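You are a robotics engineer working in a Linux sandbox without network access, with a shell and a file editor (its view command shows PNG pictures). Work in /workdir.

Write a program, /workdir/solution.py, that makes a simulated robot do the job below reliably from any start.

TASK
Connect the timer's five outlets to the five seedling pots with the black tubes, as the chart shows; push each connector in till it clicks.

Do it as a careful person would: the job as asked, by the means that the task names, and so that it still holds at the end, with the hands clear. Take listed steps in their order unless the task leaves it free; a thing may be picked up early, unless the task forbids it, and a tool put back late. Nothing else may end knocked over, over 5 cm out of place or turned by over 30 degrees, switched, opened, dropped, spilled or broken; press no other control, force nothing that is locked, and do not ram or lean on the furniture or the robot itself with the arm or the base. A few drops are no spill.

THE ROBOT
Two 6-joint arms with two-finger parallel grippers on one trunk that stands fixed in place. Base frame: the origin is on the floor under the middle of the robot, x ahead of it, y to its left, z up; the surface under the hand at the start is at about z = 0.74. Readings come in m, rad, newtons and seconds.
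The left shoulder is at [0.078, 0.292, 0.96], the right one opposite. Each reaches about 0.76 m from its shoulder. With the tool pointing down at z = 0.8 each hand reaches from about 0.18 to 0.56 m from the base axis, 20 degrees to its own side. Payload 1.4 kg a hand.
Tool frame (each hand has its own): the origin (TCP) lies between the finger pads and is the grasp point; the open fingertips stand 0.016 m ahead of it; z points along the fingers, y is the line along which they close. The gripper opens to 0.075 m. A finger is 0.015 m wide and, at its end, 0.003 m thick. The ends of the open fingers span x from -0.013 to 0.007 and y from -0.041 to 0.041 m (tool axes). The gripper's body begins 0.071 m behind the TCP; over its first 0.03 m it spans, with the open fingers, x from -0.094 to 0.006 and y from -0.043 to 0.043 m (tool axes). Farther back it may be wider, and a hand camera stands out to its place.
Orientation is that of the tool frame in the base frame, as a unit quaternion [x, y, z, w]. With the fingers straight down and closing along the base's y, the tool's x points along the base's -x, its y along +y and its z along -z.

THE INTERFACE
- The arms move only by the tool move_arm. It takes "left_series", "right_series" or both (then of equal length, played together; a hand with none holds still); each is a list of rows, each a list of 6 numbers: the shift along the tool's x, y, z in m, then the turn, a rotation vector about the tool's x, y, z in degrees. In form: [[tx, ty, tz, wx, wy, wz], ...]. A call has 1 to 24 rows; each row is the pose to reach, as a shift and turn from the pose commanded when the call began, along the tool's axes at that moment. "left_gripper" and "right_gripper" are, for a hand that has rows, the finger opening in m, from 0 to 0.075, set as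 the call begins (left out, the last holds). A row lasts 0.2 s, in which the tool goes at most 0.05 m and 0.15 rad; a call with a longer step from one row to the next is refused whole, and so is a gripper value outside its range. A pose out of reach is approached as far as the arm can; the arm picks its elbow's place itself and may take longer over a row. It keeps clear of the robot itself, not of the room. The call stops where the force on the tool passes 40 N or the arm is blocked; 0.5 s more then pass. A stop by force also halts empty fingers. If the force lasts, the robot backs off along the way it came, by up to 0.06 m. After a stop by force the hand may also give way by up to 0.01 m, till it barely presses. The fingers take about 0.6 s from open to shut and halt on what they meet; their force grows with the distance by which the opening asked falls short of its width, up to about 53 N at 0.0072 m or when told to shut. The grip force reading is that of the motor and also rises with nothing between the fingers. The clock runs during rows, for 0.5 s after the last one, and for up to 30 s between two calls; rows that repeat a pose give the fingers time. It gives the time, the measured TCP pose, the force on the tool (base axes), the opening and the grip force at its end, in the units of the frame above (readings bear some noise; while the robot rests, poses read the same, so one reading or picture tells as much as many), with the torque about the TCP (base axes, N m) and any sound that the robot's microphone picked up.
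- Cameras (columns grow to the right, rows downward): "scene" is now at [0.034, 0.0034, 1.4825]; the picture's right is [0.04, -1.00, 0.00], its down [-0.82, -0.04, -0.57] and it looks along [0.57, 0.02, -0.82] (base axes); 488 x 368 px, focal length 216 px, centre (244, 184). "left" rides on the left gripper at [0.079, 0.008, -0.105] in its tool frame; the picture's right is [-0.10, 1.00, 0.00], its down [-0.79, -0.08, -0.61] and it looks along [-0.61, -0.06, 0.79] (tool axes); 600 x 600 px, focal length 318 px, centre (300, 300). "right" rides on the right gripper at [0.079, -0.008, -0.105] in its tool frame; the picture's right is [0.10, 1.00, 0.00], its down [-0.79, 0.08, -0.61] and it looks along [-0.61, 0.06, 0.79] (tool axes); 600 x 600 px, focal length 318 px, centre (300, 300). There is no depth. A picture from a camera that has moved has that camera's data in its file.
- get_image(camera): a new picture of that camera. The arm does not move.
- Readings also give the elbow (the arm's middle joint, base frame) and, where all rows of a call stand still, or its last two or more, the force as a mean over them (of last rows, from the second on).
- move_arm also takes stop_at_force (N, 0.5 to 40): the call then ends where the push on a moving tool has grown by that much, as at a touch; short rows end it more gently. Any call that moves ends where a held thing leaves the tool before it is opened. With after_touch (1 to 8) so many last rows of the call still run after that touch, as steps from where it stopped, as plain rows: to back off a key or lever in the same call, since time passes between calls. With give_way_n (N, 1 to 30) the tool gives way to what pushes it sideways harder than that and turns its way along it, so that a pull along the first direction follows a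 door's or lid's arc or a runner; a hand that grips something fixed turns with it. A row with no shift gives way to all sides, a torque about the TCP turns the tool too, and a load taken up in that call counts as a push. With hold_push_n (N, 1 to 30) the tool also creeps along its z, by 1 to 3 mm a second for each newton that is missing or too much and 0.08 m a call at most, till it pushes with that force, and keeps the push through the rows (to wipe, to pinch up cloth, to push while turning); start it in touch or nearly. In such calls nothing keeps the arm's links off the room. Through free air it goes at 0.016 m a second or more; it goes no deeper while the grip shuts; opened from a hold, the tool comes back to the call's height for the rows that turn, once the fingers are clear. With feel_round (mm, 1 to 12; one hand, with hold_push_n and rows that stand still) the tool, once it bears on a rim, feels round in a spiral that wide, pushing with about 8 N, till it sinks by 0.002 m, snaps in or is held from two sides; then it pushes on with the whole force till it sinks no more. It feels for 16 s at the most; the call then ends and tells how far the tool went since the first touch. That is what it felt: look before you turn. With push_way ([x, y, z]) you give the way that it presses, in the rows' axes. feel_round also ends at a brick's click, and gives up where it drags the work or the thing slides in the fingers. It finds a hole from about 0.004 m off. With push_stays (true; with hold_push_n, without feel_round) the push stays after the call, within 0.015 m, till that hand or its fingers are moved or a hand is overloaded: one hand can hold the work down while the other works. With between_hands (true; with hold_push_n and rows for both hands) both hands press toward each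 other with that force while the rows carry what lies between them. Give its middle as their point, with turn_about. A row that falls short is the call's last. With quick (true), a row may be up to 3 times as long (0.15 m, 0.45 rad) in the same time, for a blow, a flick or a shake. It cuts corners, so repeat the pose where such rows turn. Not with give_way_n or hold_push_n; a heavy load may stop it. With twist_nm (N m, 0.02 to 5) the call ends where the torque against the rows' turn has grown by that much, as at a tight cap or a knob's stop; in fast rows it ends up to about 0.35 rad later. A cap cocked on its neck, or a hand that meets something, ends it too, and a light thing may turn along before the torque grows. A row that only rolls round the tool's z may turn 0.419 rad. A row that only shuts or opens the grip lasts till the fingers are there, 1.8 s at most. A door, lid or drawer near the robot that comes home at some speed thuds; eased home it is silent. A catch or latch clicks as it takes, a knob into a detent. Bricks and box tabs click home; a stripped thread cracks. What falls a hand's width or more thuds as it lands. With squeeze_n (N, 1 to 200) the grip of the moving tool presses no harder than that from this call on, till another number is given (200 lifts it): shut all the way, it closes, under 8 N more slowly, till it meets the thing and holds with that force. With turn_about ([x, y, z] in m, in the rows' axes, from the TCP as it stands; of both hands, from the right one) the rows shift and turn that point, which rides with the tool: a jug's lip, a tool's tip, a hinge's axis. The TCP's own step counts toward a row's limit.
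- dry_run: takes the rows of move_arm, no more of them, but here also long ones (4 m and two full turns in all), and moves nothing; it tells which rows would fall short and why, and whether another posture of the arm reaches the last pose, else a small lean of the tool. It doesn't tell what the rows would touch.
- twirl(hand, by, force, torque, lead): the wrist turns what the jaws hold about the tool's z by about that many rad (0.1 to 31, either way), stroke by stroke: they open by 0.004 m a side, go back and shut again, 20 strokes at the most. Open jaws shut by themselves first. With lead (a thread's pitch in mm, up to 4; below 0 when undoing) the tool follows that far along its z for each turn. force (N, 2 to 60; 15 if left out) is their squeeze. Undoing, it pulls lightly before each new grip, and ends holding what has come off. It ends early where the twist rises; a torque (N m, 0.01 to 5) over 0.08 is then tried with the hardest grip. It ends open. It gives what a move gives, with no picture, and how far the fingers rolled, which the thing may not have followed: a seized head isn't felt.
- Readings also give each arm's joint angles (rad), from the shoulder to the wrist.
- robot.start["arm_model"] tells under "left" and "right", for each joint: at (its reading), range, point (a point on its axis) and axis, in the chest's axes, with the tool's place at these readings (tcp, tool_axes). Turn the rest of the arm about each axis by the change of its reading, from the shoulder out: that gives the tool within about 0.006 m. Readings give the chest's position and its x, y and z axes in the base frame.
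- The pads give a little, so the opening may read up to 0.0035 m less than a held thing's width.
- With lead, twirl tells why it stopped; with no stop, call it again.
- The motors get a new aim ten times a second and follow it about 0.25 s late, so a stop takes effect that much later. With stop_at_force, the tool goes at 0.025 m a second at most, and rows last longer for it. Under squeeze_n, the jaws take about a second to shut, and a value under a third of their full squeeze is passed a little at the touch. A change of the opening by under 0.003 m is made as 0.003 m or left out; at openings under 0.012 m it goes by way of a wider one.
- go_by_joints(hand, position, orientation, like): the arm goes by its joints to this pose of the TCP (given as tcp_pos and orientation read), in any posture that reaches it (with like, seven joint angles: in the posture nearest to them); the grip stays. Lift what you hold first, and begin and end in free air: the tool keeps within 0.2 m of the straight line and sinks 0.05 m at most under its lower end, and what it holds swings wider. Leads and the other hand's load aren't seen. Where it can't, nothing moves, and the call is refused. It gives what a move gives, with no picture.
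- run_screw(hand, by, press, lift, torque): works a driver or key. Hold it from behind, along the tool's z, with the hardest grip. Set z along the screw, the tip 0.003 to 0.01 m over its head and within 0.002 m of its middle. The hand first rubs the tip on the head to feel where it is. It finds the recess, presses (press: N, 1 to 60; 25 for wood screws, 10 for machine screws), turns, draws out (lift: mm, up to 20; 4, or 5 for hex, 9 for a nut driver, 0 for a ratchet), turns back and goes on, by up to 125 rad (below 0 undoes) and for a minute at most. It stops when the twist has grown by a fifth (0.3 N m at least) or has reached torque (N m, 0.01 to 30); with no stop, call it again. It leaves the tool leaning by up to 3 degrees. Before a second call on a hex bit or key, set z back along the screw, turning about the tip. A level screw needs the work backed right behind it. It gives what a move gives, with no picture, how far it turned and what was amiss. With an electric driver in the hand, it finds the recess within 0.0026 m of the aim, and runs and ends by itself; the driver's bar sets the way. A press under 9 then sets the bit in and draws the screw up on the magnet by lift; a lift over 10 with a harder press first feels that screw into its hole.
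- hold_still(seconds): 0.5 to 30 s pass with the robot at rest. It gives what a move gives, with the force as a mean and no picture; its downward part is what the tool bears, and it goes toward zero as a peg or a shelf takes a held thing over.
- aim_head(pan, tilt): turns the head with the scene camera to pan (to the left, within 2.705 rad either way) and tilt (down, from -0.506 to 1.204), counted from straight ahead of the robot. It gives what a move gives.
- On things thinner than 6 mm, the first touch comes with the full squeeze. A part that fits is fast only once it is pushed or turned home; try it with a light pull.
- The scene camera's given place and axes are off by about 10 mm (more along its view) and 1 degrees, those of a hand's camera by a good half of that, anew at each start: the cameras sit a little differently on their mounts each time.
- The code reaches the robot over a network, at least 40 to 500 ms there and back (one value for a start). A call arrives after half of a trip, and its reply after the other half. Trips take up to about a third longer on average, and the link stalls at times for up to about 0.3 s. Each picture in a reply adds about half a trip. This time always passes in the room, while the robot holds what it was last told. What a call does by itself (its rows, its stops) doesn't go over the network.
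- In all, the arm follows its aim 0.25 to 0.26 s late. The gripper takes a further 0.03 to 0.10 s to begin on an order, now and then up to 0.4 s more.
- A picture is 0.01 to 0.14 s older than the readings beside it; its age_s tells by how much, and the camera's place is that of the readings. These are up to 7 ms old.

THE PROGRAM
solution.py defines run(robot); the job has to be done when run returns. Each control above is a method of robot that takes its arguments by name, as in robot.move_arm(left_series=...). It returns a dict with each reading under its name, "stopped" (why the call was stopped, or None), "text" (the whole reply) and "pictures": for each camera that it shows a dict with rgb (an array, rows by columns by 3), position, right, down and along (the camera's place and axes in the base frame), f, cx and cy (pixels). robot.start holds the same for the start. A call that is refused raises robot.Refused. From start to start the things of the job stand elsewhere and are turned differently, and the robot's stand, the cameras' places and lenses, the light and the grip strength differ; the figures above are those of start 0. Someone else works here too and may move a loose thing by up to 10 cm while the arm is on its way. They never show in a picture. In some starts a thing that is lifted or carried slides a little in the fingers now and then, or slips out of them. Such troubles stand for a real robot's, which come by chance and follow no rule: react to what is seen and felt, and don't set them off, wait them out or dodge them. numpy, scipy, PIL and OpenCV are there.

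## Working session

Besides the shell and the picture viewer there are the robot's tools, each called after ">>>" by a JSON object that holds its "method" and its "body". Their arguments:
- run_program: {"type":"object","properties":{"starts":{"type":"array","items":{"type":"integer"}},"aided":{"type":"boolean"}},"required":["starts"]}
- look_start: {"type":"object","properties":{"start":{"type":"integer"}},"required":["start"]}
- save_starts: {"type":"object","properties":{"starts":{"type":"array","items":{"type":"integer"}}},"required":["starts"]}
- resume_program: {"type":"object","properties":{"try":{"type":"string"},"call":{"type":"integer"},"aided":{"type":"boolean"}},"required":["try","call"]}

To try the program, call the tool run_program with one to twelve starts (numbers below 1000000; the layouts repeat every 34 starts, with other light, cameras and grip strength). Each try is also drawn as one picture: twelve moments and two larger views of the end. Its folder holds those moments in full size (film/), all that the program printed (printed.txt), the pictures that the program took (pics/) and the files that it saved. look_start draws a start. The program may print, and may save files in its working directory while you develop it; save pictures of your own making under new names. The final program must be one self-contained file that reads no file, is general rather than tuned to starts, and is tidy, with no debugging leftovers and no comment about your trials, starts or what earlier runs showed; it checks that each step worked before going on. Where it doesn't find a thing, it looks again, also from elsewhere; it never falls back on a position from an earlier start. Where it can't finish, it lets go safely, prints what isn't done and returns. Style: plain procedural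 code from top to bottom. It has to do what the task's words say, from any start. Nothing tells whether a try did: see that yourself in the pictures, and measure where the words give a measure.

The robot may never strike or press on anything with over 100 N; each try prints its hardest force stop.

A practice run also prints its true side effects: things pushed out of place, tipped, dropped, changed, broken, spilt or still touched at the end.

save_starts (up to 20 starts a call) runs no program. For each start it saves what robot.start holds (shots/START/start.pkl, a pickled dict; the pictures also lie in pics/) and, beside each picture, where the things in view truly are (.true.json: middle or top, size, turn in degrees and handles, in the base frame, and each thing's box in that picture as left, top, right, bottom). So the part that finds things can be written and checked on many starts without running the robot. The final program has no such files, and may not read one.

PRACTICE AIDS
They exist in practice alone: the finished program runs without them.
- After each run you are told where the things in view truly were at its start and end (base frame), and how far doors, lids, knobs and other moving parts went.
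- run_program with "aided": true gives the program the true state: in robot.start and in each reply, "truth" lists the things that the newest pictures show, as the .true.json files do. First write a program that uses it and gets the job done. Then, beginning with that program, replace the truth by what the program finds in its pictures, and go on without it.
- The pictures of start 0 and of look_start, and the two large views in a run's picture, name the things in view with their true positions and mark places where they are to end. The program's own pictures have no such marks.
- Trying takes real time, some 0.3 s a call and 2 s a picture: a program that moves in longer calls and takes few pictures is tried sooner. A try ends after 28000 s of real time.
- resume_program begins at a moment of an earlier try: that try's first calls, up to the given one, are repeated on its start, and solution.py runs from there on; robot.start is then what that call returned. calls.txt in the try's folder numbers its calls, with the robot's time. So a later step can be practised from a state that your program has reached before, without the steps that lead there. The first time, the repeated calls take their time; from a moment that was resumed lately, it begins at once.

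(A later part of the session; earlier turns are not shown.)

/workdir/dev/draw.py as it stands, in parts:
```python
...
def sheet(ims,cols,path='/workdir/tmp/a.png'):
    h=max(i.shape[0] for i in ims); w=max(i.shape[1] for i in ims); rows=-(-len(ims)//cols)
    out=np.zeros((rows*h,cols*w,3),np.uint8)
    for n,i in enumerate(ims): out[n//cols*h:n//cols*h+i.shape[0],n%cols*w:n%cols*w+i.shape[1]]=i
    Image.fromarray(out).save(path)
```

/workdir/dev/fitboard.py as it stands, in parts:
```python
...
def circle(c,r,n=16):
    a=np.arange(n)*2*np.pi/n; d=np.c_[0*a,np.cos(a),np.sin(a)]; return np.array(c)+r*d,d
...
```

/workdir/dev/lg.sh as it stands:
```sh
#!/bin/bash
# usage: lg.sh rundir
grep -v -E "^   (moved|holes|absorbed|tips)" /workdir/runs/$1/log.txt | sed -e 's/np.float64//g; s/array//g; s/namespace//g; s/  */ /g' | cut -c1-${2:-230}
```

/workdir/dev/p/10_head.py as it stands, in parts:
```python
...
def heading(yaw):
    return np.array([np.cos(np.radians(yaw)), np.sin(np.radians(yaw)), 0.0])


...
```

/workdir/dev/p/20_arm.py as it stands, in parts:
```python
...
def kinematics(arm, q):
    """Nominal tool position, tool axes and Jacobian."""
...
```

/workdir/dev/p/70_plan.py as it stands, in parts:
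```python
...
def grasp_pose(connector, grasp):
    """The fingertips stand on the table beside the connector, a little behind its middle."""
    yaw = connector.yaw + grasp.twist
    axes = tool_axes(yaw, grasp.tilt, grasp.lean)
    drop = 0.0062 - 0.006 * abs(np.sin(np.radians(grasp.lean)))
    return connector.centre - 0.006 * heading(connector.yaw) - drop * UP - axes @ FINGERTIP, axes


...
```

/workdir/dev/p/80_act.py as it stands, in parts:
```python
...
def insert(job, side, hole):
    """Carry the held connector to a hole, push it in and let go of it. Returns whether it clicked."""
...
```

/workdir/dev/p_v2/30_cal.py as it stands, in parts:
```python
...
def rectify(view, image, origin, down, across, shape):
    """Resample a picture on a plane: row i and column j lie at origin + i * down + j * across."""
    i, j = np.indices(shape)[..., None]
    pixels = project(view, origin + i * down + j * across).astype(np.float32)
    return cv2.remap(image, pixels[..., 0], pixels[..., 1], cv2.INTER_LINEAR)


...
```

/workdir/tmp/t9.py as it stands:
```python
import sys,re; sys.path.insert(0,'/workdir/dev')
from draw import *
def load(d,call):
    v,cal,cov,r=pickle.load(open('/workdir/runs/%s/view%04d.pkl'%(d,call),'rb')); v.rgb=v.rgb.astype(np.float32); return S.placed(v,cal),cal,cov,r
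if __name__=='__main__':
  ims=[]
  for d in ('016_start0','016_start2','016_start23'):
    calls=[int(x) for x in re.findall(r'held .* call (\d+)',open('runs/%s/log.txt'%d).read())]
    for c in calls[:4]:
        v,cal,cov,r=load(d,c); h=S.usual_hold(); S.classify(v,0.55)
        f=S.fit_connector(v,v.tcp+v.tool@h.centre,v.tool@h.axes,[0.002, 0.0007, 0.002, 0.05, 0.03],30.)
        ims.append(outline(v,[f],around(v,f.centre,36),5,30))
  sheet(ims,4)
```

View /workdir/tmp/a.png

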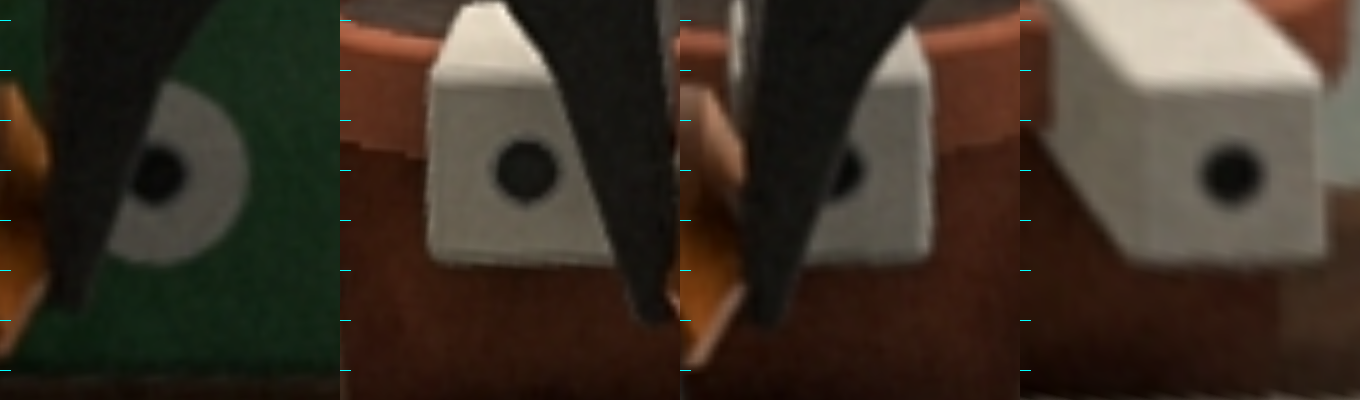

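```bash
cd /workdir && grep -A14 "INSERT left 6 t 313" runs/019_start16/log.txt | grep -v moved | cut -c1-170; grep -B12 "INSERT right 3 t 283" runs/019_start16/log.txt | grep -E "PICK|grip|held"; grep -A8 "INSERT left 6 t 423" runs/019_start16/log.txt | cut -c1-170; grep -A12 "INSERT left 2 t 822" runs/019_start16/log.txt | cut -c1-170;  grep -A12 "INSERT left 6 t 226" runs/019_start1/log.txt | cut -c1-170
```

```text
INSERT left 6 t 313.0 call 180
   holes left call 184 [1, 2, 5, 6] of 9 dots
   absorbed 4 points, rms px 0.09 local [-1.1 -1.  -0.4 -0.6  0.3 -0.4]
   held ahead 0.1 aside -0.6 above -0.4 score 0.61 call 184
   touch [36.8 -1.9 30.5] middle 1.5
   stroke 1.5 -15.6 -> [65.5  1.  27.7] depth 28.6
   holes left call 193 [1, 2, 5, 6] of 9 dots
   absorbed 4 points, rms px 0.07 local [ 0.   0.9 -0.  -0.9 -0.2  1.4]
   held ahead 0.1 aside -0.4 above -0.6 score 0.61 call 193
   touch [36.1 -0.1 31.2] middle 1.5
   stroke 1.5 -15.3 -> [67.1 -1.  38. ] depth 30.9
PICK (-134 -335 -0 y-76 c0.08) right 0 36.0 0 call 151
   grip 0.0126 at [ 1.2  0.6 -1.2]
   held ahead -1.2 aside 1.2 above -0.4 score 0.64 call 161
INSERT left 6 t 423.2 call 235
   moved left call 236 t 426.1 err [12.8 -3.   6.2] surprise [  5.  -9.  23. -93.   6.   0.] [-1 -1 -1  1 -1 -1]
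   moved left call 237 t 427.6 err [12.3  0.5  5.7] surprise [ -2.  -2.   9. -68.   0.   4.] [-1  1 -1  1 -1 -1]
   holes left call 238 [1, 2, 5, 6] of 6 dots
   absorbed 4 points, rms px 0.08 local [-0.6 -0.8 -0.5  0.4  0.2 -0.3]
   held ahead 1.0 aside -0.4 above -0.0 score 0.54 call 238
   touch [35.9 -1.6 32.6] middle 1.5
   stroke 1.5 -15.3 -> [62.6 -0.2 32.3] depth 26.7
   moved left call 246 t 446.7 err [21.1 -3.4  9.1] surprise [  0.   9.  -7. -92.   2.   3.] [ 1  1  1 -1  1  1]
INSERT left 2 t 822.0 call 456
   moved left call 457 t 826.0 err [10.2  5.8 -1.1] surprise [  1.  22. -15. -22.  62. -34.] [ 1 -1 -1 -1 -1 -1]
   moved left call 458 t 827.9 err [17.9  5.6  3.7] surprise [-10.  30. -54.  -1.  46. -32.] [-1  1 -1 -1 -1 -1]
   holes left call 459 [2, 4] of 6 dots
   absorbed 2 points, rms px 0.12 local [-0.1 -1.  -0.2  1.   0.  -0.5]
   held ahead -0.8 aside -0.2 above -0.2 score 0.62 call 459
   touch [2.1 8.7 2.8] middle 2.0
   stroke 2.0 -5.1 -> [ 1.9  8.6 -6.6] depth 0.0
   stroke 2.0 3.9 -> [ 2.1  8.7 -2.9] depth 0.2
   stroke 3.7 -5.1 -> [ 2.   9.6 -8.6] depth 0.1
   stroke 5.4 3.9 -> [ 2.5  9.9 -5.4] depth 0.6
   stroke 2.8 -5.1 -> [ 2.1  9.8 -7.9] depth 0.1
   stroke 1.2 3.9 -> [ 2.   9.5 -2.8] depth 0.1
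INSERT left 6 t 226.1 call 149
   moved right call 150 t 227.0 err [3.1 0.3 0. ] surprise [ -2.   8. -10.  -3.   2.  -3.] [-1 -1  1 -1 -1 -1]
   moved left call 151 t 228.7 err [12.3 -2.1 -0.4] surprise [   4.    3.   45. -133.   24.   10.] [ 1  1 -1  1  1  1]
   moved left call 152 t 230.1 err [12.9  0.3  1.9] surprise [  -4.    6.   28. -110.   11.    2.] [-1  1 -1  1 -1 -1]
   holes left call 153 [1, 5, 6] of 5 dots
   absorbed 3 points, rms px 0.46 local [-0.9 -1.5 -0.1  0.  -0.6  2.9]
   held ahead 1.8 aside -1.0 above -1.0 score 0.59 call 153
   touch [ 6.6  1.2 15.2] middle 1.9
   stroke 1.9 -6.5 -> [ 6.8  1.3 13.8] depth 0.2
   stroke 1.9 2.5 -> [ 6.8  1.1 14.1] depth 0.2
   push 7 [ 0.2 -0.2  1.2]  0.0122 True
   push 16 [ 0.5 -0.1  0.9]  0.0122 True
   call 161 t 247.8 ['stopped in row 10 (left hand): the arm was blocked; the commanded pose is now the measured one']
```

```bash
cd /workdir && grep -m1 -B3 -A8 "stopped in row" runs/019_start16/log.txt | cut -c1-330; echo; grep -m1 -B2 -A8 "stopped in row" runs/019_start1/log.txt | cut -c1-330; grep -h "call [0-9]* t " runs/019*/log.txt | grep -v moved | sed -e 's/^ *call [0-9]* t [0-9.]* //; s/row [0-9]*/row N/' | cut -c1-420 | sort | uniq -c | sort -rn | head -12
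```

```text
   hover ('(-50 109 -0 y82 c0.27)', array([ 1.7, -0.9, -1.1]), np.float64(0.61)) call 44
   grip 0.0126 at [ 0.2 -1.   0.5]
   held ahead -0.2 aside -1.0 above -0.0 score 0.58 call 52
   call 53 t 91.5 ['stopped in row 4 (left hand): the held thing left the tool; the commanded pose is now the measured one']
   JOINED gap 548.6 [5.7, -3.2, -0.6] [2.3, 1.2, -0.7]
   LOST left
   lay down at (-120 -330 -0 y-93 c0.00)
   moved left call 59 t 106.5 err [-0.5  0.2  0.8] surprise [-2.  3. -8.  8. -4. -2.] [-1 -1 -1  1 -1 -1]
   moved right call 59 t 106.5 err [-0.  -1.1  0.2] surprise [-4. -2.  0.  2. -2.  0.] [ 1 -1 -1  1 -1 -1]
   holes left call 60 [0, 1, 2, 3, 4, 5, 6, 7] of 14 dots
   absorbed 8 points, rms px 0.07 local [-0.1 -0.1  0.3  1.2 -0.3 -1.9]
   holes right call 61 [0, 1, 2, 3, 4, 6, 7, 8, 9] of 17 dots

   push 16 [ 0.9 -0.7 -1.7]  0.0109 True
   push 20 [ 1.1 -0.7 -4.1]  0.0109 True
   call 71 t 112.5 ['stopped in row 11 (left hand): the arm was blocked; the commanded pose is now the measured one']
   push 25 [-14.   3.  -9.]  0.0109 False
   moved left call 74 t 116.3 err [19.8 -4.1  3.7] surprise [   1.   20.    3. -112.   32.    1.] [-1 -1  1  1 -1 -1]
   holes left call 75 [0, 1, 2, 3, 6] of 7 dots
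   absorbed 5 points, rms px 0.06 local [-0.5 -1.4 -0.4 -0.5  0.2 -0.9]
   held ahead -0.4 aside 0.2 above -4.0 score 0.65 call 75
   touch [ 1.8  0.6 -0.3] middle 2.0
   stroke 2.0 -5.0 -> [ 3.   0.4 -0.7] depth 1.2
   stroke 2.0 4.0 -> [3.2 0.3 0.3] depth 1.4
     19 ['heard: snap']
     12 ['stopped in row N (left hand): the arm was blocked; the commanded pose is now the measured one']
      2 ['stopped in row N (right hand): the force on the tool passed its limit at 40 N (the readings are from after the stop); the commanded pose is now the measured one']
      2 ['stopped in row N (left hand): the force on the tool passed its limit at 40 N (the readings are from after the stop); the commanded pose is now the measured one']
      1 ['stopped in row N (right hand): the arm was blocked; the commanded pose is now the measured one']
      1 ['stopped in row N (left hand): the held thing left the tool; the commanded pose is now the measured one']
      1 ['stopped in row N (left hand): the force on the tool passed its limit at 49 N (the readings are from after the stop); the commanded pose is now the measured one']
      1 ['stopped in row N (left hand): the force on the tool passed its limit at 46 N (the readings are from after the stop); the commanded pose is now the measured one']
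      1 ['stopped in row N (left hand): the force on the tool passed its limit at 45 N (the readings are from after the stop); the commanded pose is now the measured one']
      1 ['heard: thud, thud, thud, thud']
      1 ['heard: thud, thud']
      1 ["left hand out of reach, approached as far as the arm can: row N (row 1: the arm can't take that pose from this posture; short by 0.01 m and 0.017 rad)"]
```

```bash
cd /workdir && dev/lg.sh 019_start16 260 | grep -v -E "seated|hover|stroke|snap'|touch|push|held" | sed -e 's/ c0\.[0-9]*)/)/g' | head -70; ls runs/019_start16/film
```

```text
board score 0.6733232 0.566 0.08799999999999997
HANDS ['l', 'l', 'lr', 'lr', 'lr', 'l', 'l', 'lr', 'r', 'r'] [ 0.5528 0.0879 0.7755 -0.0094]
SURVEY 10 t 49.4 plugged set() ['(-200 -289 0 y-87)', '(-139 -227 1 y-96)', '(-227 217 -0 y93)', '(-99 285 1 y86)', '(-86 -221 0 y-91)', '(-180 124 1 y92)', '(-167 -383 0 y-88)', '(-49 172 1 y87)', '(-69 -333 -0 
PICK (-69 -333 -0 y-92) right 0 36.0 0 call 28
 grip 0.0126 at [ 0.2 2.9 -1.3]
 tug [-103.7 -372.4 54.5] [('(-52 110 1 y81)', (0.492))] 5
PICK (-52 110 1 y81) left 0 36.0 0 call 42
 grip 0.0126 at [ 0.2 -1. 0.5]
 JOINED gap 548.6 [5.7, -3.2, -0.6] [2.3, 1.2, -0.7]
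 LOST left
 lay down at (-120 -330 -0 y-93)
SURVEY 10 t 106.5 plugged set() ['(-200 -289 1 y-87)', '(-140 -226 1 y-101)', '(-227 217 0 y93)', '(-117 -334 0 y-92)', '(-180 124 1 y91)', '(-99 285 1 y86)', '(-86 -221 1 y-90)', '(-69 169 2 y83)', '(-167 -383 -
PICK (-86 -221 1 y-90) right 15 36.0 0 call 61
 grip 0.0126 at [ 0.6 -0.8 -0.3]
 tug [-126.9 -261.9 54.5] [('(-100 220 2 y87)', (0.489))] 5
PICK (-100 220 2 y87) left 0 36.0 0 call 75
 grip 0.0126 at [ 0.1 -2.6 -1.1]
 JOINED gap 504.6 [3.0, -5.9, -0.8] [2.4, 5.7, -2.1]
INSERT left 0 t 153.8 call 88
 call 103 t 185.1 ['stopped in row 10 (left hand): the arm was blocked; the commanded pose is now the measured one']
INSERT right 7 t 207.8 call 117
SURVEY 8 t 237.7 plugged {0, 7} ['(-227 218 2 y93)', '(-181 123 2 y80)', '(-200 -289 0 y-87)', '(-140 -226 1 y-101)', '(-102 116 1 y57)', '(-167 -383 0 y-88)', '(-125 -358 -0 y-69)', '(-43 271 1 y83)']
PICK (-102 116 1 y57) left 0 36.0 0 call 137
 grip 0.0126 at [-0.1 -2.2 0. ]
 tug [-125.3 146.4 54.6] [('(-134 -335 -0 y-76)', (0.488))] 4
PICK (-134 -335 -0 y-76) right 0 36.0 0 call 151
 grip 0.0126 at [ 1.2 0.6 -1.2]
 JOINED gap 503.1 [0.4, -6.2, -1.6] [2.4, 6.0, -0.1]
INSERT right 3 t 283.8 call 164
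INSERT left 6 t 313.0 call 180
 lay down at (-120 150 -0 y59)
SURVEY 7 t 406.0 plugged {0, 3, 7} ['(-227 218 1 y89)', '(-200 -289 0 y-87)', '(-140 -226 2 y-101)', '(-218 121 2 y89)', '(-167 -383 0 y-86)', '(-43 271 0 y82)', '(-84 145 -0 y18)']
 follow (-120 150 -0 y59) [((0.053), '(-84 145 -0 y18)'), ((0.114), '(-218 121 2 y89)'), ((0.139), '(-227 218 1 y89)')]
PICK (-84 145 -0 y18) left 0 36.0 0 call 225
 grip 0.0126 at [-1. -0.5 -1.9]
INSERT left 6 t 423.2 call 235
 lay down at (-120 180 -0 y21)
SURVEY 7 t 514.0 plugged {0, 3, 7} ['(-227 218 1 y89)', '(-200 -289 0 y-87)', '(-140 -226 2 y-101)', '(-167 -383 0 y-86)', '(-43 271 0 y83)', '(-86 188 -0 y7)', '(-217 116 -0 y-91)']
 follow (-120 180 -0 y21) [((0.041), '(-86 188 -0 y7)'), ((0.141), '(-227 218 1 y89)'), ((0.144), '(-43 271 0 y83)')]
PICK (-86 188 -0 y7) left 0 36.0 0 call 278
 grip 0.0126 at [ 2. -0.8 -1.5]
INSERT left 6 t 531.2 call 288
 lay down at (-120 150 -0 y9)
SURVEY 7 t 564.9 plugged {0, 3, 7} ['(-258 205 0 y81)', '(-196 -289 0 y-82)', '(-140 -226 1 y-101)', '(-167 -383 0 y-85)', '(-297 111 -0 y111)', '(-43 271 0 y83)', '(-87 154 -0 y-3)']
 follow (-120 150 -0 y9) [((0.038), '(-87 154 -0 y-3)'), ((0.173), '(-43 271 0 y83)'), ((0.177), '(-258 205 0 y81)')]
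PICK (-87 154 -0 y-3) left -15 36.0 0 call 306
 grip 0.0122 at [ 3.4 0.8 -3.5]
INSERT left 6 t 582.1 call 316
 call 327 t 606.3 ['stopped in row 10 (left hand): the arm was blocked; the commanded pose is now the measured one']
SURVEY 6 t 631.5 plugged {0, 3, 6, 7} ['(-258 206 1 y79)', '(-196 -289 1 y-82)', '(-140 -226 1 y-101)', '(-167 -383 0 y-86)', '(-43 271 1 y83)', '(-297 109 -0 y110)']
PICK (-43 271 1 y83) left 0 36.0 -10 call 344
 grip 0.0122 at [-0.3 -1.4 1.8]
 tug [-74.1 309.7 54.6] [('(-130 -177 1 y-101)', (0.497))] 3
PICK (-130 -177 1 y-101) right 30 36.0 0 call 358
 grip 0.0107 at [1. 2.3 1.2]
 JOINED gap 510.5 [0.0, -4.2, -0.1] [2.6, 4.7, -0.5]
 lay down at (-80 270 -0 y84)
 lay down at (-160 -180 -0 y-81)
SURVEY 6 t 694.4 plugged {0, 3, 6, 7} ['(-258 205 1 y79)', '(-196 -289 1 y-82)', '(-168 -199 1 y-63)', '(-167 -383 0 y-85)', '(-59 263 -0 y65)', '(-301 108 -0 y111)']
PICK (-168 -199 1 y-63) right 0 36.0 0 call 380
 grip 0.0126 at [-0. 1.2 -0.5]
 tug [-171.9 -238.8 54.6] [('(-85 221 0 y61)', (0.475))] 3
PICK (-85 221 0 y61) left -15 36.0 0 call 394
 grip 0.0126 at [ 0.4 -2.4 -0.2]
 JOINED gap 501.0 [-1.7, -4.7, -2.3] [0.9, 6.1, -1.3]
INSERT right 8 t 738.5 call 407
 call 408 t 741.8 ['heard: thud, thud, thud, thud']
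 lay down at (-80 90 -0 y61)
SURVEY 1 t 777.5 plugged {0, 3, 6, 7, 8} ['(-66 105 -0 y48)']
 follow (-80 90 -0 y61) [((0.026), '(-66 105 -0 y48)')]
00_0s.png
01_38s.png
02_69s.png
03_114s.png
04_162s.png
05_230s.png
06_287s.png
07_398s.png
08_548s.png
09_711s.png
10_790s.png
11_906s.png
```

View /workdir/runs/019_start16/film.png

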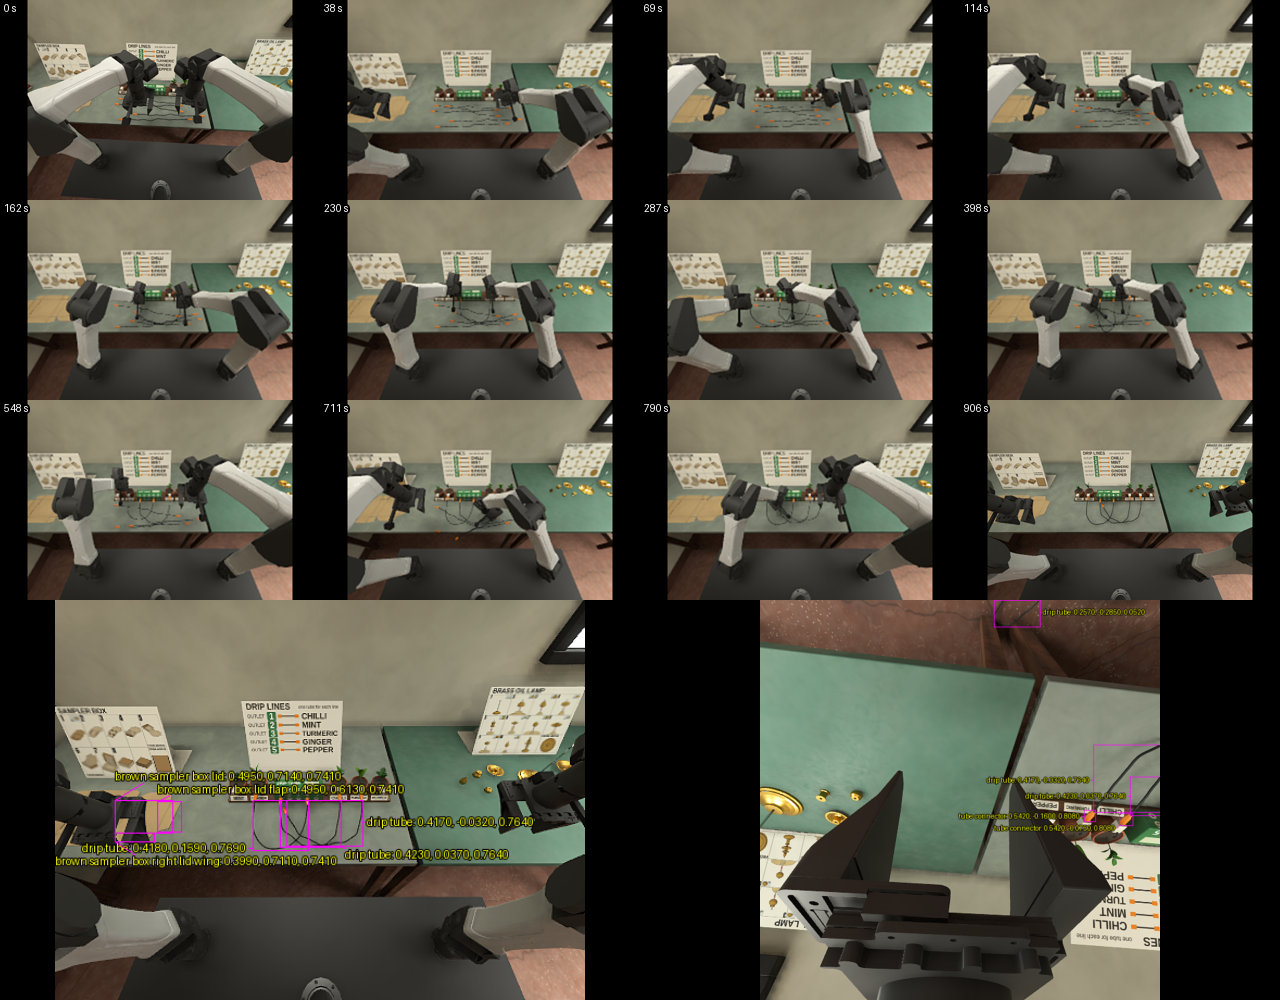

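```bash
cd /workdir && python3 - <<'EOF'
import sys; sys.path.insert(0,'/workdir/tmp')
from t9 import *
v,cal,cov,r=load('018_start0',45)
for t in v.truth:
    if 'connector' in str(t): print(t); 
    if 'connector' in str(t): break
print(len(v.truth), [t.get('name') for t in v.truth])
print(v.arm.lag)
q=v.q; J=S.kinematics(v.arm,q)[2]; J[:3]+=np.cross(J[3:].T, v.tool@[-0.01,0,0.035]).T
C=J[:3]@np.diag(1/S.STIFFNESS)@J[:3].T; print(C*1000); print(np.linalg.inv(C*1000+0.33*np.eye(3))); print(np.linalg.inv(J)[:,:3]*1)
EOF
grep -h "moved" runs/019_start2/log.txt | head -30 | cut -c1-120
```

```text
{'name': 'tube connector', 'centre': [0.294, 0.263, 0.746], 'size': [0.014, 0.012, 0.042], 'yaw': 0.0, 'tilt': 90, 'foot_top_z': [0.74, 0.752]}
15 ['drip tube', 'tube connector', 'tube connector', 'drip tube', 'tube connector', 'tube connector', 'drip tube', 'tube connector', 'drip tube', 'tube connector', 'tube connector', 'drip tube', 'tube connector', 'chart', 'brown sampler box lid flap']
[[ 0.0021  0.0147  0.0124  0.0083  0.0118  0.01  ]
 [-0.0018 -0.0122 -0.0054 -0.0099 -0.0083 -0.006 ]]
[[6.6755 0.0964 3.9938]
 [0.0964 9.0671 2.8829]
 [3.9938 2.8829 6.3318]]
[[ 0.2334  0.0467 -0.1601]
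 [ 0.0467  0.1321 -0.0852]
 [-0.1601 -0.0852  0.283 ]]
[[-1.5434  1.2993  0.    ]
 [ 2.4795  3.2531 -1.6044]
 [-4.5708 -6.212  -1.2367]
 [ 1.3901  3.5492  2.8411]
 [-0.6982  0.5878  0.    ]
 [-1.5447  1.3004  0.    ]]
   moved left call 1 t 2.0 err [-1.2 -0.3 -3.3] surprise [-1.  4.  8. -2.  2.  0.] [-1  1 -1 -1 -1 -1]
   moved right call 1 t 2.0 err [-0.9  0.  -1.6] surprise [-1.  2.  5. -2.  2.  3.] [-1  1 -1 -1 -1 -1]
   moved left call 4 t 6.7 err [-0.5  0.5 -0.9] surprise [-1.  4. -1.  4. -1.  3.] [ 1  1 -1 -1  1  1]
   moved left call 6 t 8.6 err [0.4 1.8 1.8] surprise [ 0. -6.  2.  6.  4. -5.] [ 1  1 -1 -1  1 -1]
   moved left call 8 t 11.4 err [-0.4  0.4 -1.8] surprise [ 0.  5. -0.  3. -2. -1.] [-1 -1  1  1 -1  1]
   moved left call 10 t 14.2 err [0.8 0.1 1.4] surprise [-1. -4. -2.  2. -2.  0.] [-1 -1  1 -1 -1 -1]
   moved left call 12 t 16.7 err [ 0.9 -0.6 -0.4] surprise [-1.  0.  2. -8. -1. -3.] [ 1  1 -1  1  1  1]
   moved left call 14 t 20.4 err [-0.7  0.6 -0.3] surprise [-2. -3.  4. -3.  1. -4.] [-1  1 -1  1  1 -1]
   moved right call 15 t 23.1 err [-0.8 -0.3 -0.3] surprise [-3.  1. -0.  3. -3.  0.] [ 1  1  1 -1  1  1]
   moved right call 17 t 25.1 err [-1.   0.6 -0.6] surprise [ 3. -2.  2. -1. -0.  5.] [ 1  1 -1 -1  1  1]
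   moved right call 19 t 27.6 err [-0.  -0.8  0.4] surprise [-2. -2.  3. -1.  1. -1.] [-1 -1  1  1  1  1]
   moved right call 21 t 30.4 err [-1.6  0.6 -1.3] surprise [-2.  2.  3.  2. -6. -3.] [-1  1 -1  1 -1 -1]
   moved right call 23 t 32.9 err [ 0.7  0.8 -0.9] surprise [-3.  2.  3. -6. -6. -2.] [ 1  1 -1  1  1  1]
   moved right call 25 t 36.0 err [-0.7 -1.   1. ] surprise [-3. -1. -5.  5.  1. -7.] [-1  1 -1  1  1 -1]
   moved left call 26 t 38.8 err [ 2.1 -1.3 -0.6] surprise [-2.  8. -5. -3. -2.  0.] [ 1  1 -1 -1  1  1]
   moved right call 26 t 38.8 err [0.8 1.2 1.2] surprise [ 7. -1. -3. -2. -0.  3.] [ 1 -1  1  1  1  1]
   moved right call 29 t 45.2 err [-0.7  0.  -0.1] surprise [ 2. -0.  2.  0.  4. -4.] [ 1  1  1 -1  1  1]
   moved left call 39 t 55.9 err [ 1.1 -1.2  0.7] surprise [ -7.   3.  -5.  -2. -18. -11.] [ 0 -1  1  0  0  0]
   moved right call 41 t 58.1 err [1.4 0.5 0.5] surprise [ 0.  2. -3.  1. -1. -1.] [-1 -1  1  1  1 -1]
   moved left call 43 t 62.5 err [-0.5  0.3  0.6] surprise [ 1. -4.  3.  2.  0.  2.] [ 1  1  1 -1  1  1]
   moved left call 56 t 78.8 err [-1.   0.4  0. ] surprise [ 1. -2. -0.  8. -0.  3.] [ 1  1 -1 -1 -1 -1]
   moved right call 56 t 78.8 err [-0.8  0.1 -0.1] surprise [-2. -3.  2.  2. -1.  3.] [-1 -1  1 -1 -1 -1]
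   moved left call 57 t 80.3 err [-0.2  0.7  0.2] surprise [-0. -2. -0.  5. -1.  3.] [-1  1  1 -1 -1 -1]
   moved left call 59 t 81.9 err [0.4 0.1 0.3] surprise [-2. -4.  5. -7. -7. -5.] [ 1  1 -1  1  1  1]
   moved left call 72 t 104.8 err [-0.3 -0.2 -1. ] surprise [ 1.  2.  1. -2.  3.  1.] [-1 -1  1 -1 -1 -1]
   moved left call 74 t 106.2 err [0.4 1.  0.2] surprise [ 0. -0. -4.  6.  6.  3.] [ 1  1 -1  1  1  1]
   moved right call 76 t 107.9 err [-2.8 -1.  -2.6] surprise [1. 2. 5. 3. 1. 3.] [ 1  1 -1  1  1  1]
   moved left call 76 t 107.9 err [ 0.7 -1.7 -0.4] surprise [ 4.  4. -2. -3.  3.  2.] [ 1 -1  1  1  1  1]
   moved right call 77 t 109.2 err [ 0.1  0.6 -0.7] surprise [ 0.  4. -5.  6.  1.  1.] [-1  1 -1 -1 -1 -1]
   moved right call 79 t 110.8 err [2.  0.9 0.1] surprise [ 0.  3. -3. -7.  3.  2.] [ 1  1 -1  1  1  1]
```

```bash
cd /workdir && cat > tmp/h3.py <<'EOF'
import sys,re,glob; sys.path.insert(0,'/workdir/tmp')
from t9 import *
def frame(v,ahead):
    position, axes = S.grasp_pose(NS(centre=np.zeros(3), yaw=0.0), NS(twist=0, tilt=S.TILT, lean=0))
    centre = ahead * S.FORWARD - position
    return v.tcp + v.tool @ (centre @ axes), v.tool@axes.T
def find_brow(view, centre, axes, above):
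    step, corner = 0.0002, np.array([0.011, 0.006, 0.014])
    front = S.rectify(view, view.rgb / view.arm.gray.astype(np.float32), centre + axes @ corner, -step * axes[:, 2], -step * axes[:, 1], (101, 61))
    tint = (front[..., 0] - front[..., 2]) / (front[..., 0] + front[..., 2] + 0.2)
    strip = np.log(front[:, 20:41] + 0.1)
    edge = np.linalg.norm(strip[4:] - strip[:-4], axis=2).mean(1)      # row i+2
    warm = np.percentile(tint, 85, axis=1)
    rows = np.arange(2, 99)
    below = np.array([warm[r + 3:r + 20].mean() if r < 90 else 0 for r in rows])
    over = np.array([warm[max(r - 12, 0):max(r - 3, 1)].mean() for r in rows])
    score = np.minimum(edge, 0.5) * np.clip(below, 0, 0.4) * (1.2 - np.clip(over / 0.5, 0, 1))
    r = rows[score.argmax()]
    return corner[2] - step * r, score.max(), front, r
if __name__=='__main__':
    out=[]; ims=[]
    for d in sorted(glob.glob('/workdir/runs/019*'))+sorted(glob.glob('/workdir/runs/018*')):
        d=d.split('/')[-1]
        for m in re.finditer(r'held ahead (\S+) aside (\S+) above (\S+) score (\S+) call (\d+)',open(f'/workdir/runs/{d}/log.txt').read()):
            ahead,aside,above,sc,c=map(float,m.groups()); v,cal,cov,r=load(d,int(c))
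            if not hasattr(v.arm,'gray'): continue
            ce,A=frame(v,ahead/1000); z,s,front,row=find_brow(v,ce,A,above/1000)
            im=cv2.resize(np.clip(front*130,0,255).astype(np.uint8),None,fx=1.15,fy=1.15); im[int(row*1.15),:8]=(0,255,255); im[int(row*1.15),-8:]=(0,255,255)
            ims.append(im); out.append((d,int(c),ahead,aside,above,z*1000,s,v.opening))
    pickle.dump(out,open('/workdir/tmp/brow.pkl','wb'))
    print(len(out)); sheet(ims[:200],20)
    a=np.array([o[2:] for o in out]); print(np.percentile(a[:,3],[2,10,50,90,98]), np.percentile(a[:,3]-a[:,2],[2,10,25,50,75,90,98]), np.percentile(a[:,4],[2,10,50]))
EOF
python3 tmp/h3.py
```

```text
270
[-0.048  2.4    5.8   10.8   13.2  ] [-2.02   2.2    4.4    5.8    7.6   11.62  14.848] [0.0751 0.0937 0.1575]
```

View /workdir/tmp/a.png

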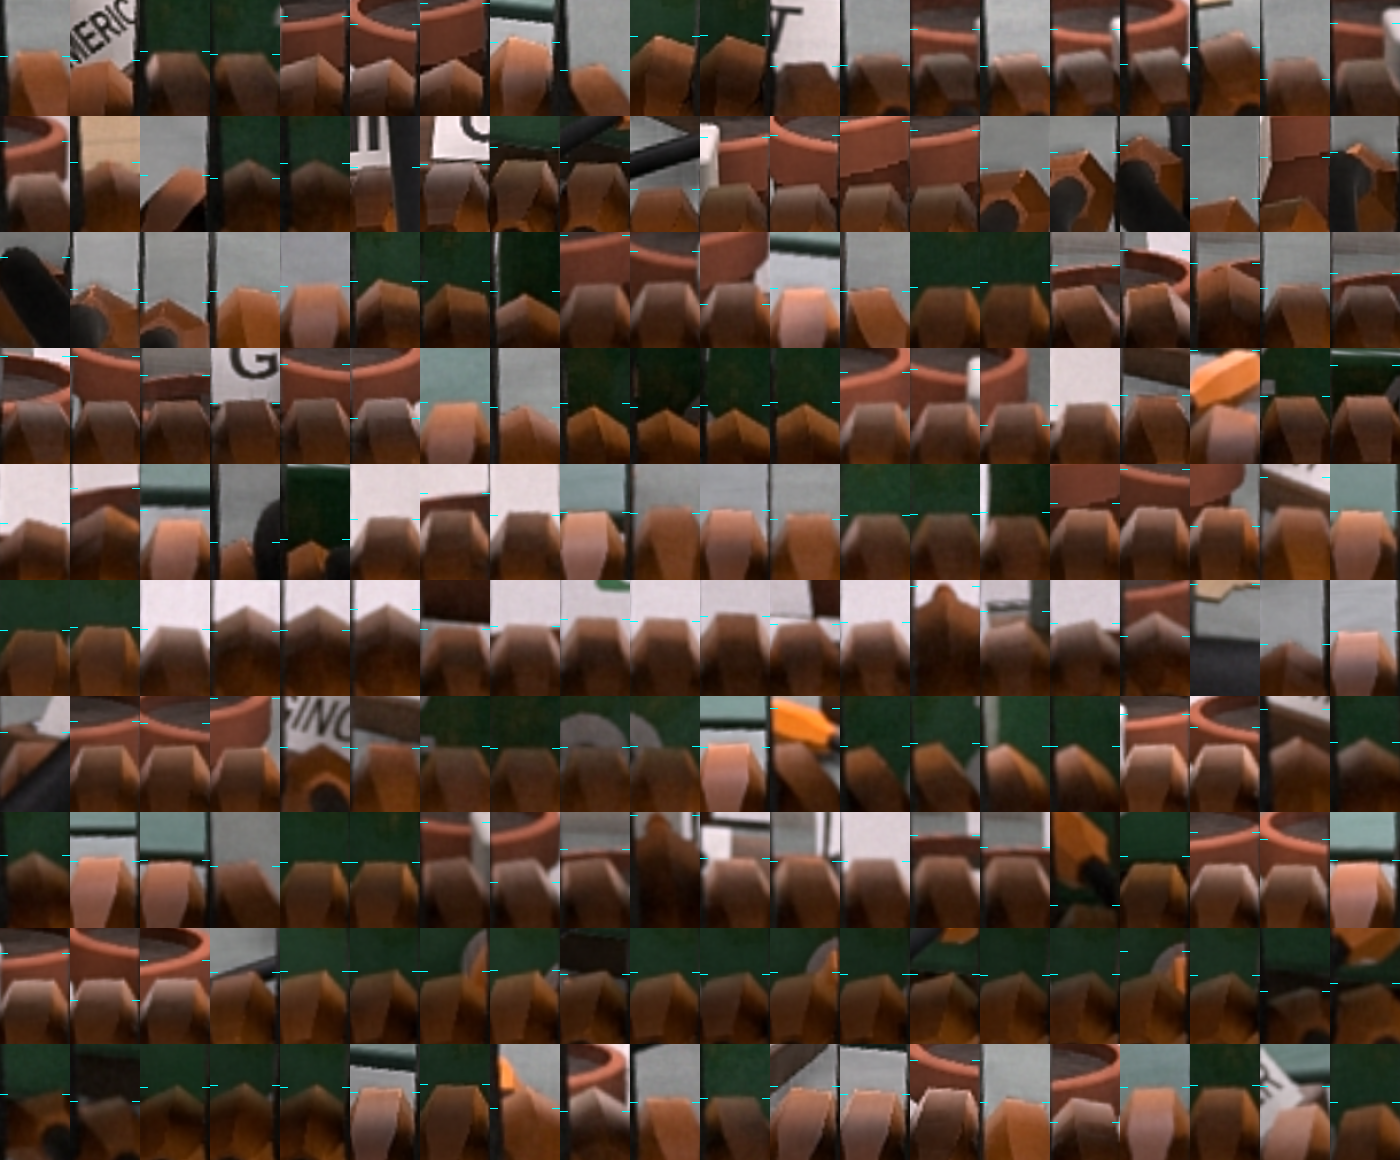

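```bash
cd /workdir && cat > tmp/h4.py <<'EOF'
import sys,re,glob; sys.path.insert(0,'/workdir/tmp')
from t9 import *
from h3 import frame
rectify=S.rectify
def find_brow(view, centre, axes):
    step, corner = 0.0002, np.array([0.011, 0.011, 0.015])
    front = rectify(view, view.rgb, centre + axes @ corner, -step * axes[:, 2], -step * axes[:, 1], (151, 111))
    slope = np.stack(np.gradient(cv2.GaussianBlur(np.log(front + 15), (0, 0), 1.0), axis=(0, 1)), axis=-1)
    grid, scores = np.moveaxis(np.indices((81, 81)) - 40, 0, 2), []
    for roll in range(0, 60, 10):
        total, count = 0, 0
        for angle in roll + np.arange(60, 300, 60):
            out, along = S.heading(angle)[:2], S.heading(angle + 90)[:2]
            edge = (np.abs(grid @ out - 30) < 1) & (np.abs(grid @ along) < 17) & (grid[..., 0] < -0.6 * np.abs(grid[..., 1]))
            strength = np.tanh((np.linalg.norm(slope @ out, axis=2) - np.linalg.norm(slope @ along, axis=2)) / T)
            total, count = total + cv2.filter2D(strength, -1, edge.astype(float)), count + edge.sum()
        scores.append(total[40:-35, 40:-40] / count)
    scores=np.array(scores)
    k, row, column = np.unravel_index(np.argmax(scores), np.shape(scores))
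    return corner[1:] - step * np.array([column + 40, row + 40]), np.max(scores), front, 10*k, (column+40,row+40)
T=0.05
if __name__=='__main__':
    out=[]; ims=[]
    for d in sorted(glob.glob('/workdir/runs/019*'))+sorted(glob.glob('/workdir/runs/018*')):
        d=d.split('/')[-1]
        for m in re.finditer(r'held ahead (\S+) aside (\S+) above (\S+) score (\S+) call (\d+)',open(f'/workdir/runs/{d}/log.txt').read()):
            ahead,aside,above,sc,c=map(float,m.groups()); v,cal,cov,r=load(d,int(c))
            ce,A=frame(v,ahead/1000); yz,s,front,roll,(cx,cy)=find_brow(v,ce,A)
            im=np.clip(front*1.3,0,255).astype(np.uint8)
            for a in np.radians(roll+30+np.arange(60,300,60)):
                if np.cos(a)<0.1: cv2.circle(im,(int(round(cx+35*np.sin(a))),int(round(cy+35*np.cos(a)))),1,(0,255,255),-1)
            ims.append(im[15:115,10:100]); out.append((d,int(c),ahead,aside,above,*(yz*1000),s,v.opening,sc))
    pickle.dump(out,open('/workdir/tmp/brow.pkl','wb'))
    print(len(out)); sheet(ims[:176],16)
    a=np.array([o[2:] for o in out]); 
    for n,x in (('y',a[:,3]),('z',a[:,4]),('y-aside',a[:,3]-a[:,1]),('z-above',a[:,4]-a[:,2]),('score',a[:,5])): print(n,np.percentile(x,[2,10,25,50,75,90,98]).round(2))
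EOF
python3 tmp/h4.py
```

```text
270
y [-2.2 -1.  -0.4 -0.   0.4  1.2  2. ]
z [-6.4  -3.8  -2.4  -0.8  -0.    1.2   6.52]
y-aside [-2.   -0.82 -0.4  -0.    0.4   1.2   2.2 ]
z-above [-9.25 -4.4  -2.6  -0.4   0.55  1.82  6.2 ]
score [0.61 0.69 0.8  0.88 0.95 0.99 1.  ]
```

View /workdir/tmp/a.png

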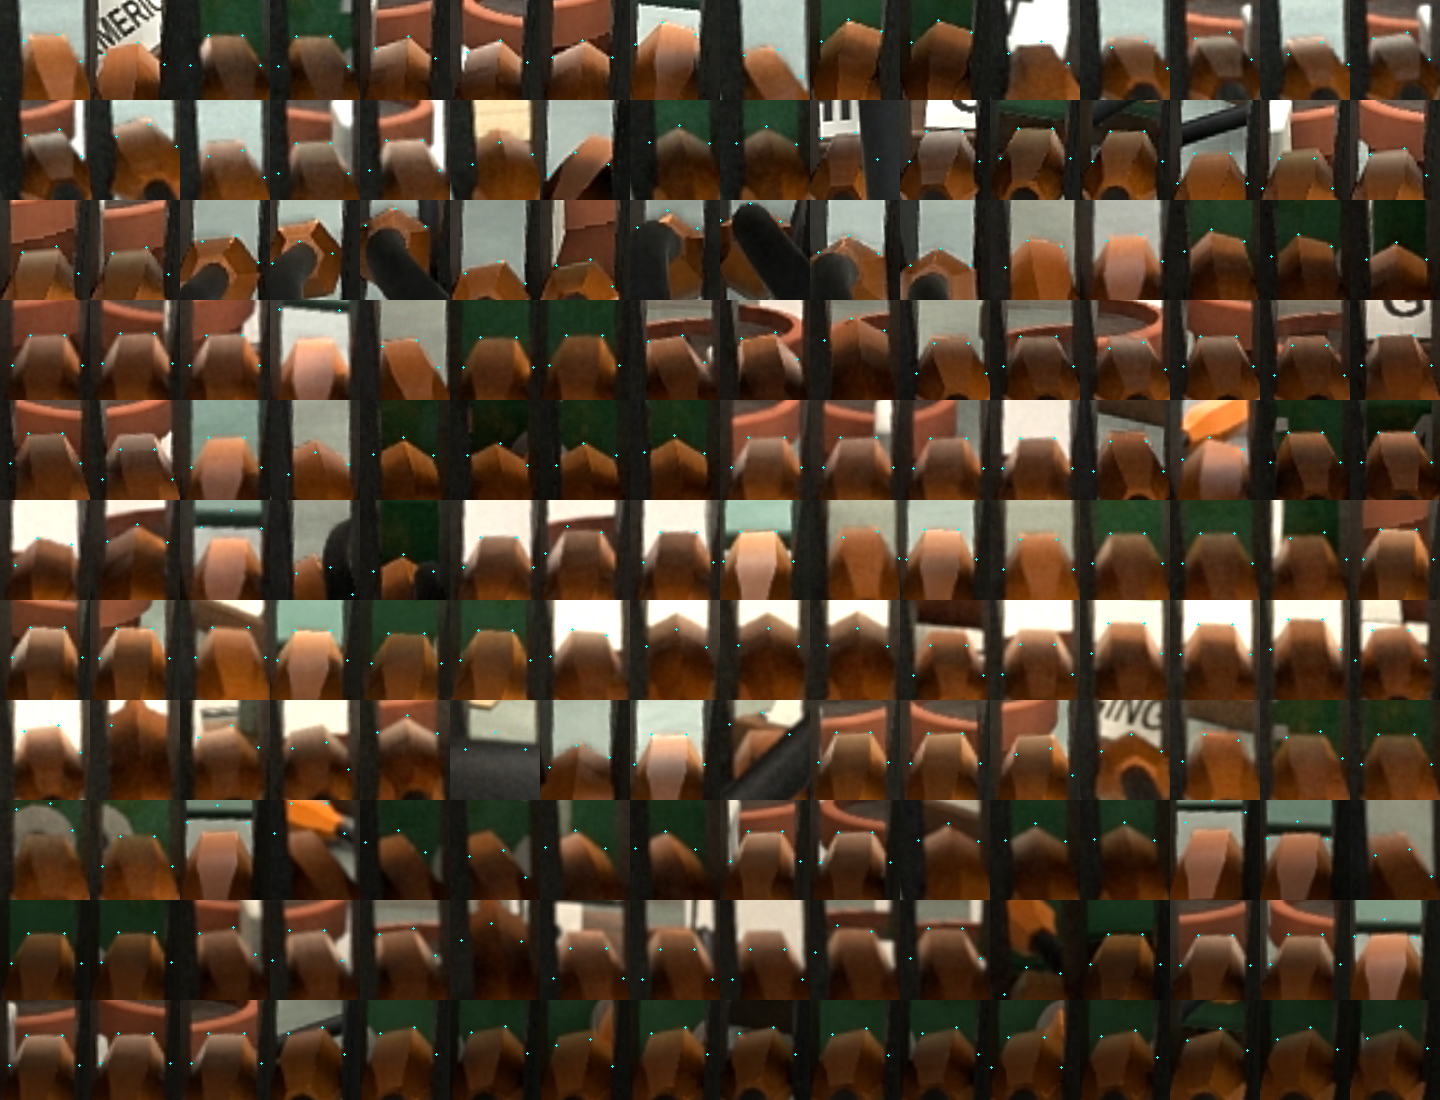

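```bash
cd /workdir && cat > tmp/h5.py <<'EOF'
import sys,re,glob,os; sys.path.insert(0,'/workdir/tmp')
from t9 import *
from h3 import frame
step, corner = 0.0002, np.array([0.011, 0.011, 0.015])
if not os.path.exists('/workdir/tmp/fronts.pkl'):
    data=[]
    for d in sorted(glob.glob('/workdir/runs/019*'))+sorted(glob.glob('/workdir/runs/018*')):
        d=d.split('/')[-1]
        for m in re.finditer(r'held ahead (\S+) aside (\S+) above (\S+) score (\S+) call (\d+)',open(f'/workdir/runs/{d}/log.txt').read()):
            ahead,aside,above,sc,c=map(float,m.groups()); v,cal,cov,r=load(d,int(c)); ce,A=frame(v,ahead/1000)
            if sc>0.45 and abs(aside)<2.5 and -5<above<5:
                data.append((d,int(c),v.arm.side,ahead,aside,above,v.opening,S.rectify(v, v.rgb, ce + A @ corner, -step * A[:, 2], -step * A[:, 1], (151, 111))))
    pickle.dump(data,open('/workdir/tmp/fronts.pkl','wb'))
data=pickle.load(open('/workdir/tmp/fronts.pkl','rb'))
grid=np.moveaxis(np.indices((81, 81)) - 40, 0, 2)
def brow(front,above,T=0.05,sec=0.6,mode='tanh',pz=0.004,py=0.02,lift=15,al=1.0,R=30,rolls=range(0,60,10)):
    slope = np.stack(np.gradient(cv2.GaussianBlur(np.log(front + lift), (0, 0), 1.0), axis=(0, 1)), axis=-1); scores=[]
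    for roll in rolls:
        total, count = 0, 0
        for angle in roll + np.arange(60, 300, 60):
            out, along = S.heading(angle)[:2], S.heading(angle + 90)[:2]
            edge = (np.abs(grid @ out - R) < 1) & (np.abs(grid @ along) < 17) & (grid[..., 0] < -sec * np.abs(grid[..., 1]))
            if not edge.any(): continue
            g=(np.linalg.norm(slope @ out, axis=2) - al*np.linalg.norm(slope @ along, axis=2)) / T
            strength = np.tanh(g) if mode=='tanh' else np.arcsinh(g)/2
            total, count = total + cv2.filter2D(strength.astype(np.float32), -1, edge.astype(np.float32)), count + edge.sum()
        scores.append(total[40:-35, 40:-40] / count)
    z,y=np.indices(scores[0].shape); z=15-0.2*(z+40); y=11-0.2*(y+40)
    sc=np.array(scores)-pz*(z+0.5)**2-py*y**2
    k,row,col=np.unravel_index(sc.argmax(),sc.shape)
    return y[row,col],z[row,col],sc.max(),list(rolls)[k]
def test(**k):
    res=[brow(d[-1],d[5],**k) for d in data]; dz=[];dy=[]
    for i in range(len(data)):
        for j in range(i+1,min(i+6,len(data))):
            a,b=data[i],data[j]
            if a[0]==b[0] and a[2:4]==b[2:4] and abs(a[5]-b[5])<0.7 and abs(a[6]-b[6])<0.0005: dz.append(res[i][1]-res[j][1]); dy.append(res[i][0]-res[j][0])
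    dz,dy=np.abs(dz),np.abs(dy); print(k,len(dz),'dz<0.7',np.mean(dz<0.7).round(2),'<1.5',np.mean(dz<1.5).round(2),'dy<.5',np.mean(dy<0.5).round(2),flush=True); return res
if __name__=='__main__':
    for k in (dict(pz=0,py=0),dict(),dict(T=0.12),dict(mode='a',T=0.02),dict(mode='a',T=0.05),dict(mode='a',T=0.05,sec=1.0),dict(mode='a',T=0.05,lift=50),dict(mode='a',T=0.05,al=0.3),dict(mode='a',T=0.05,pz=0.01),dict(mode='a',T=0.05,sec=0.3)): test(**k)
EOF
time python3 tmp/h5.py
```

```text
{'pz': 0, 'py': 0} 201 dz<0.7 0.55 <1.5 0.7 dy<.5 0.49
{} 201 dz<0.7 0.59 <1.5 0.77 dy<.5 0.51
{'T': 0.12} 201 dz<0.7 0.69 <1.5 0.81 dy<.5 0.62
{'mode': 'a', 'T': 0.02} 201 dz<0.7 0.64 <1.5 0.76 dy<.5 0.55
{'mode': 'a', 'T': 0.05} 201 dz<0.7 0.66 <1.5 0.77 dy<.5 0.64
{'mode': 'a', 'T': 0.05, 'sec': 1.0} 201 dz<0.7 0.63 <1.5 0.76 dy<.5 0.57
{'mode': 'a', 'T': 0.05, 'lift': 50} 201 dz<0.7 0.74 <1.5 0.84 dy<.5 0.63
{'mode': 'a', 'T': 0.05, 'al': 0.3} 201 dz<0.7 0.63 <1.5 0.75 dy<.5 0.58
{'mode': 'a', 'T': 0.05, 'pz': 0.01} 201 dz<0.7 0.71 <1.5 0.85 dy<.5 0.66
{'mode': 'a', 'T': 0.05, 'sec': 0.3} 201 dz<0.7 0.71 <1.5 0.82 dy<.5 0.63
real	2m18.357s
user	2m18.259s
sys	0m0.256s
```

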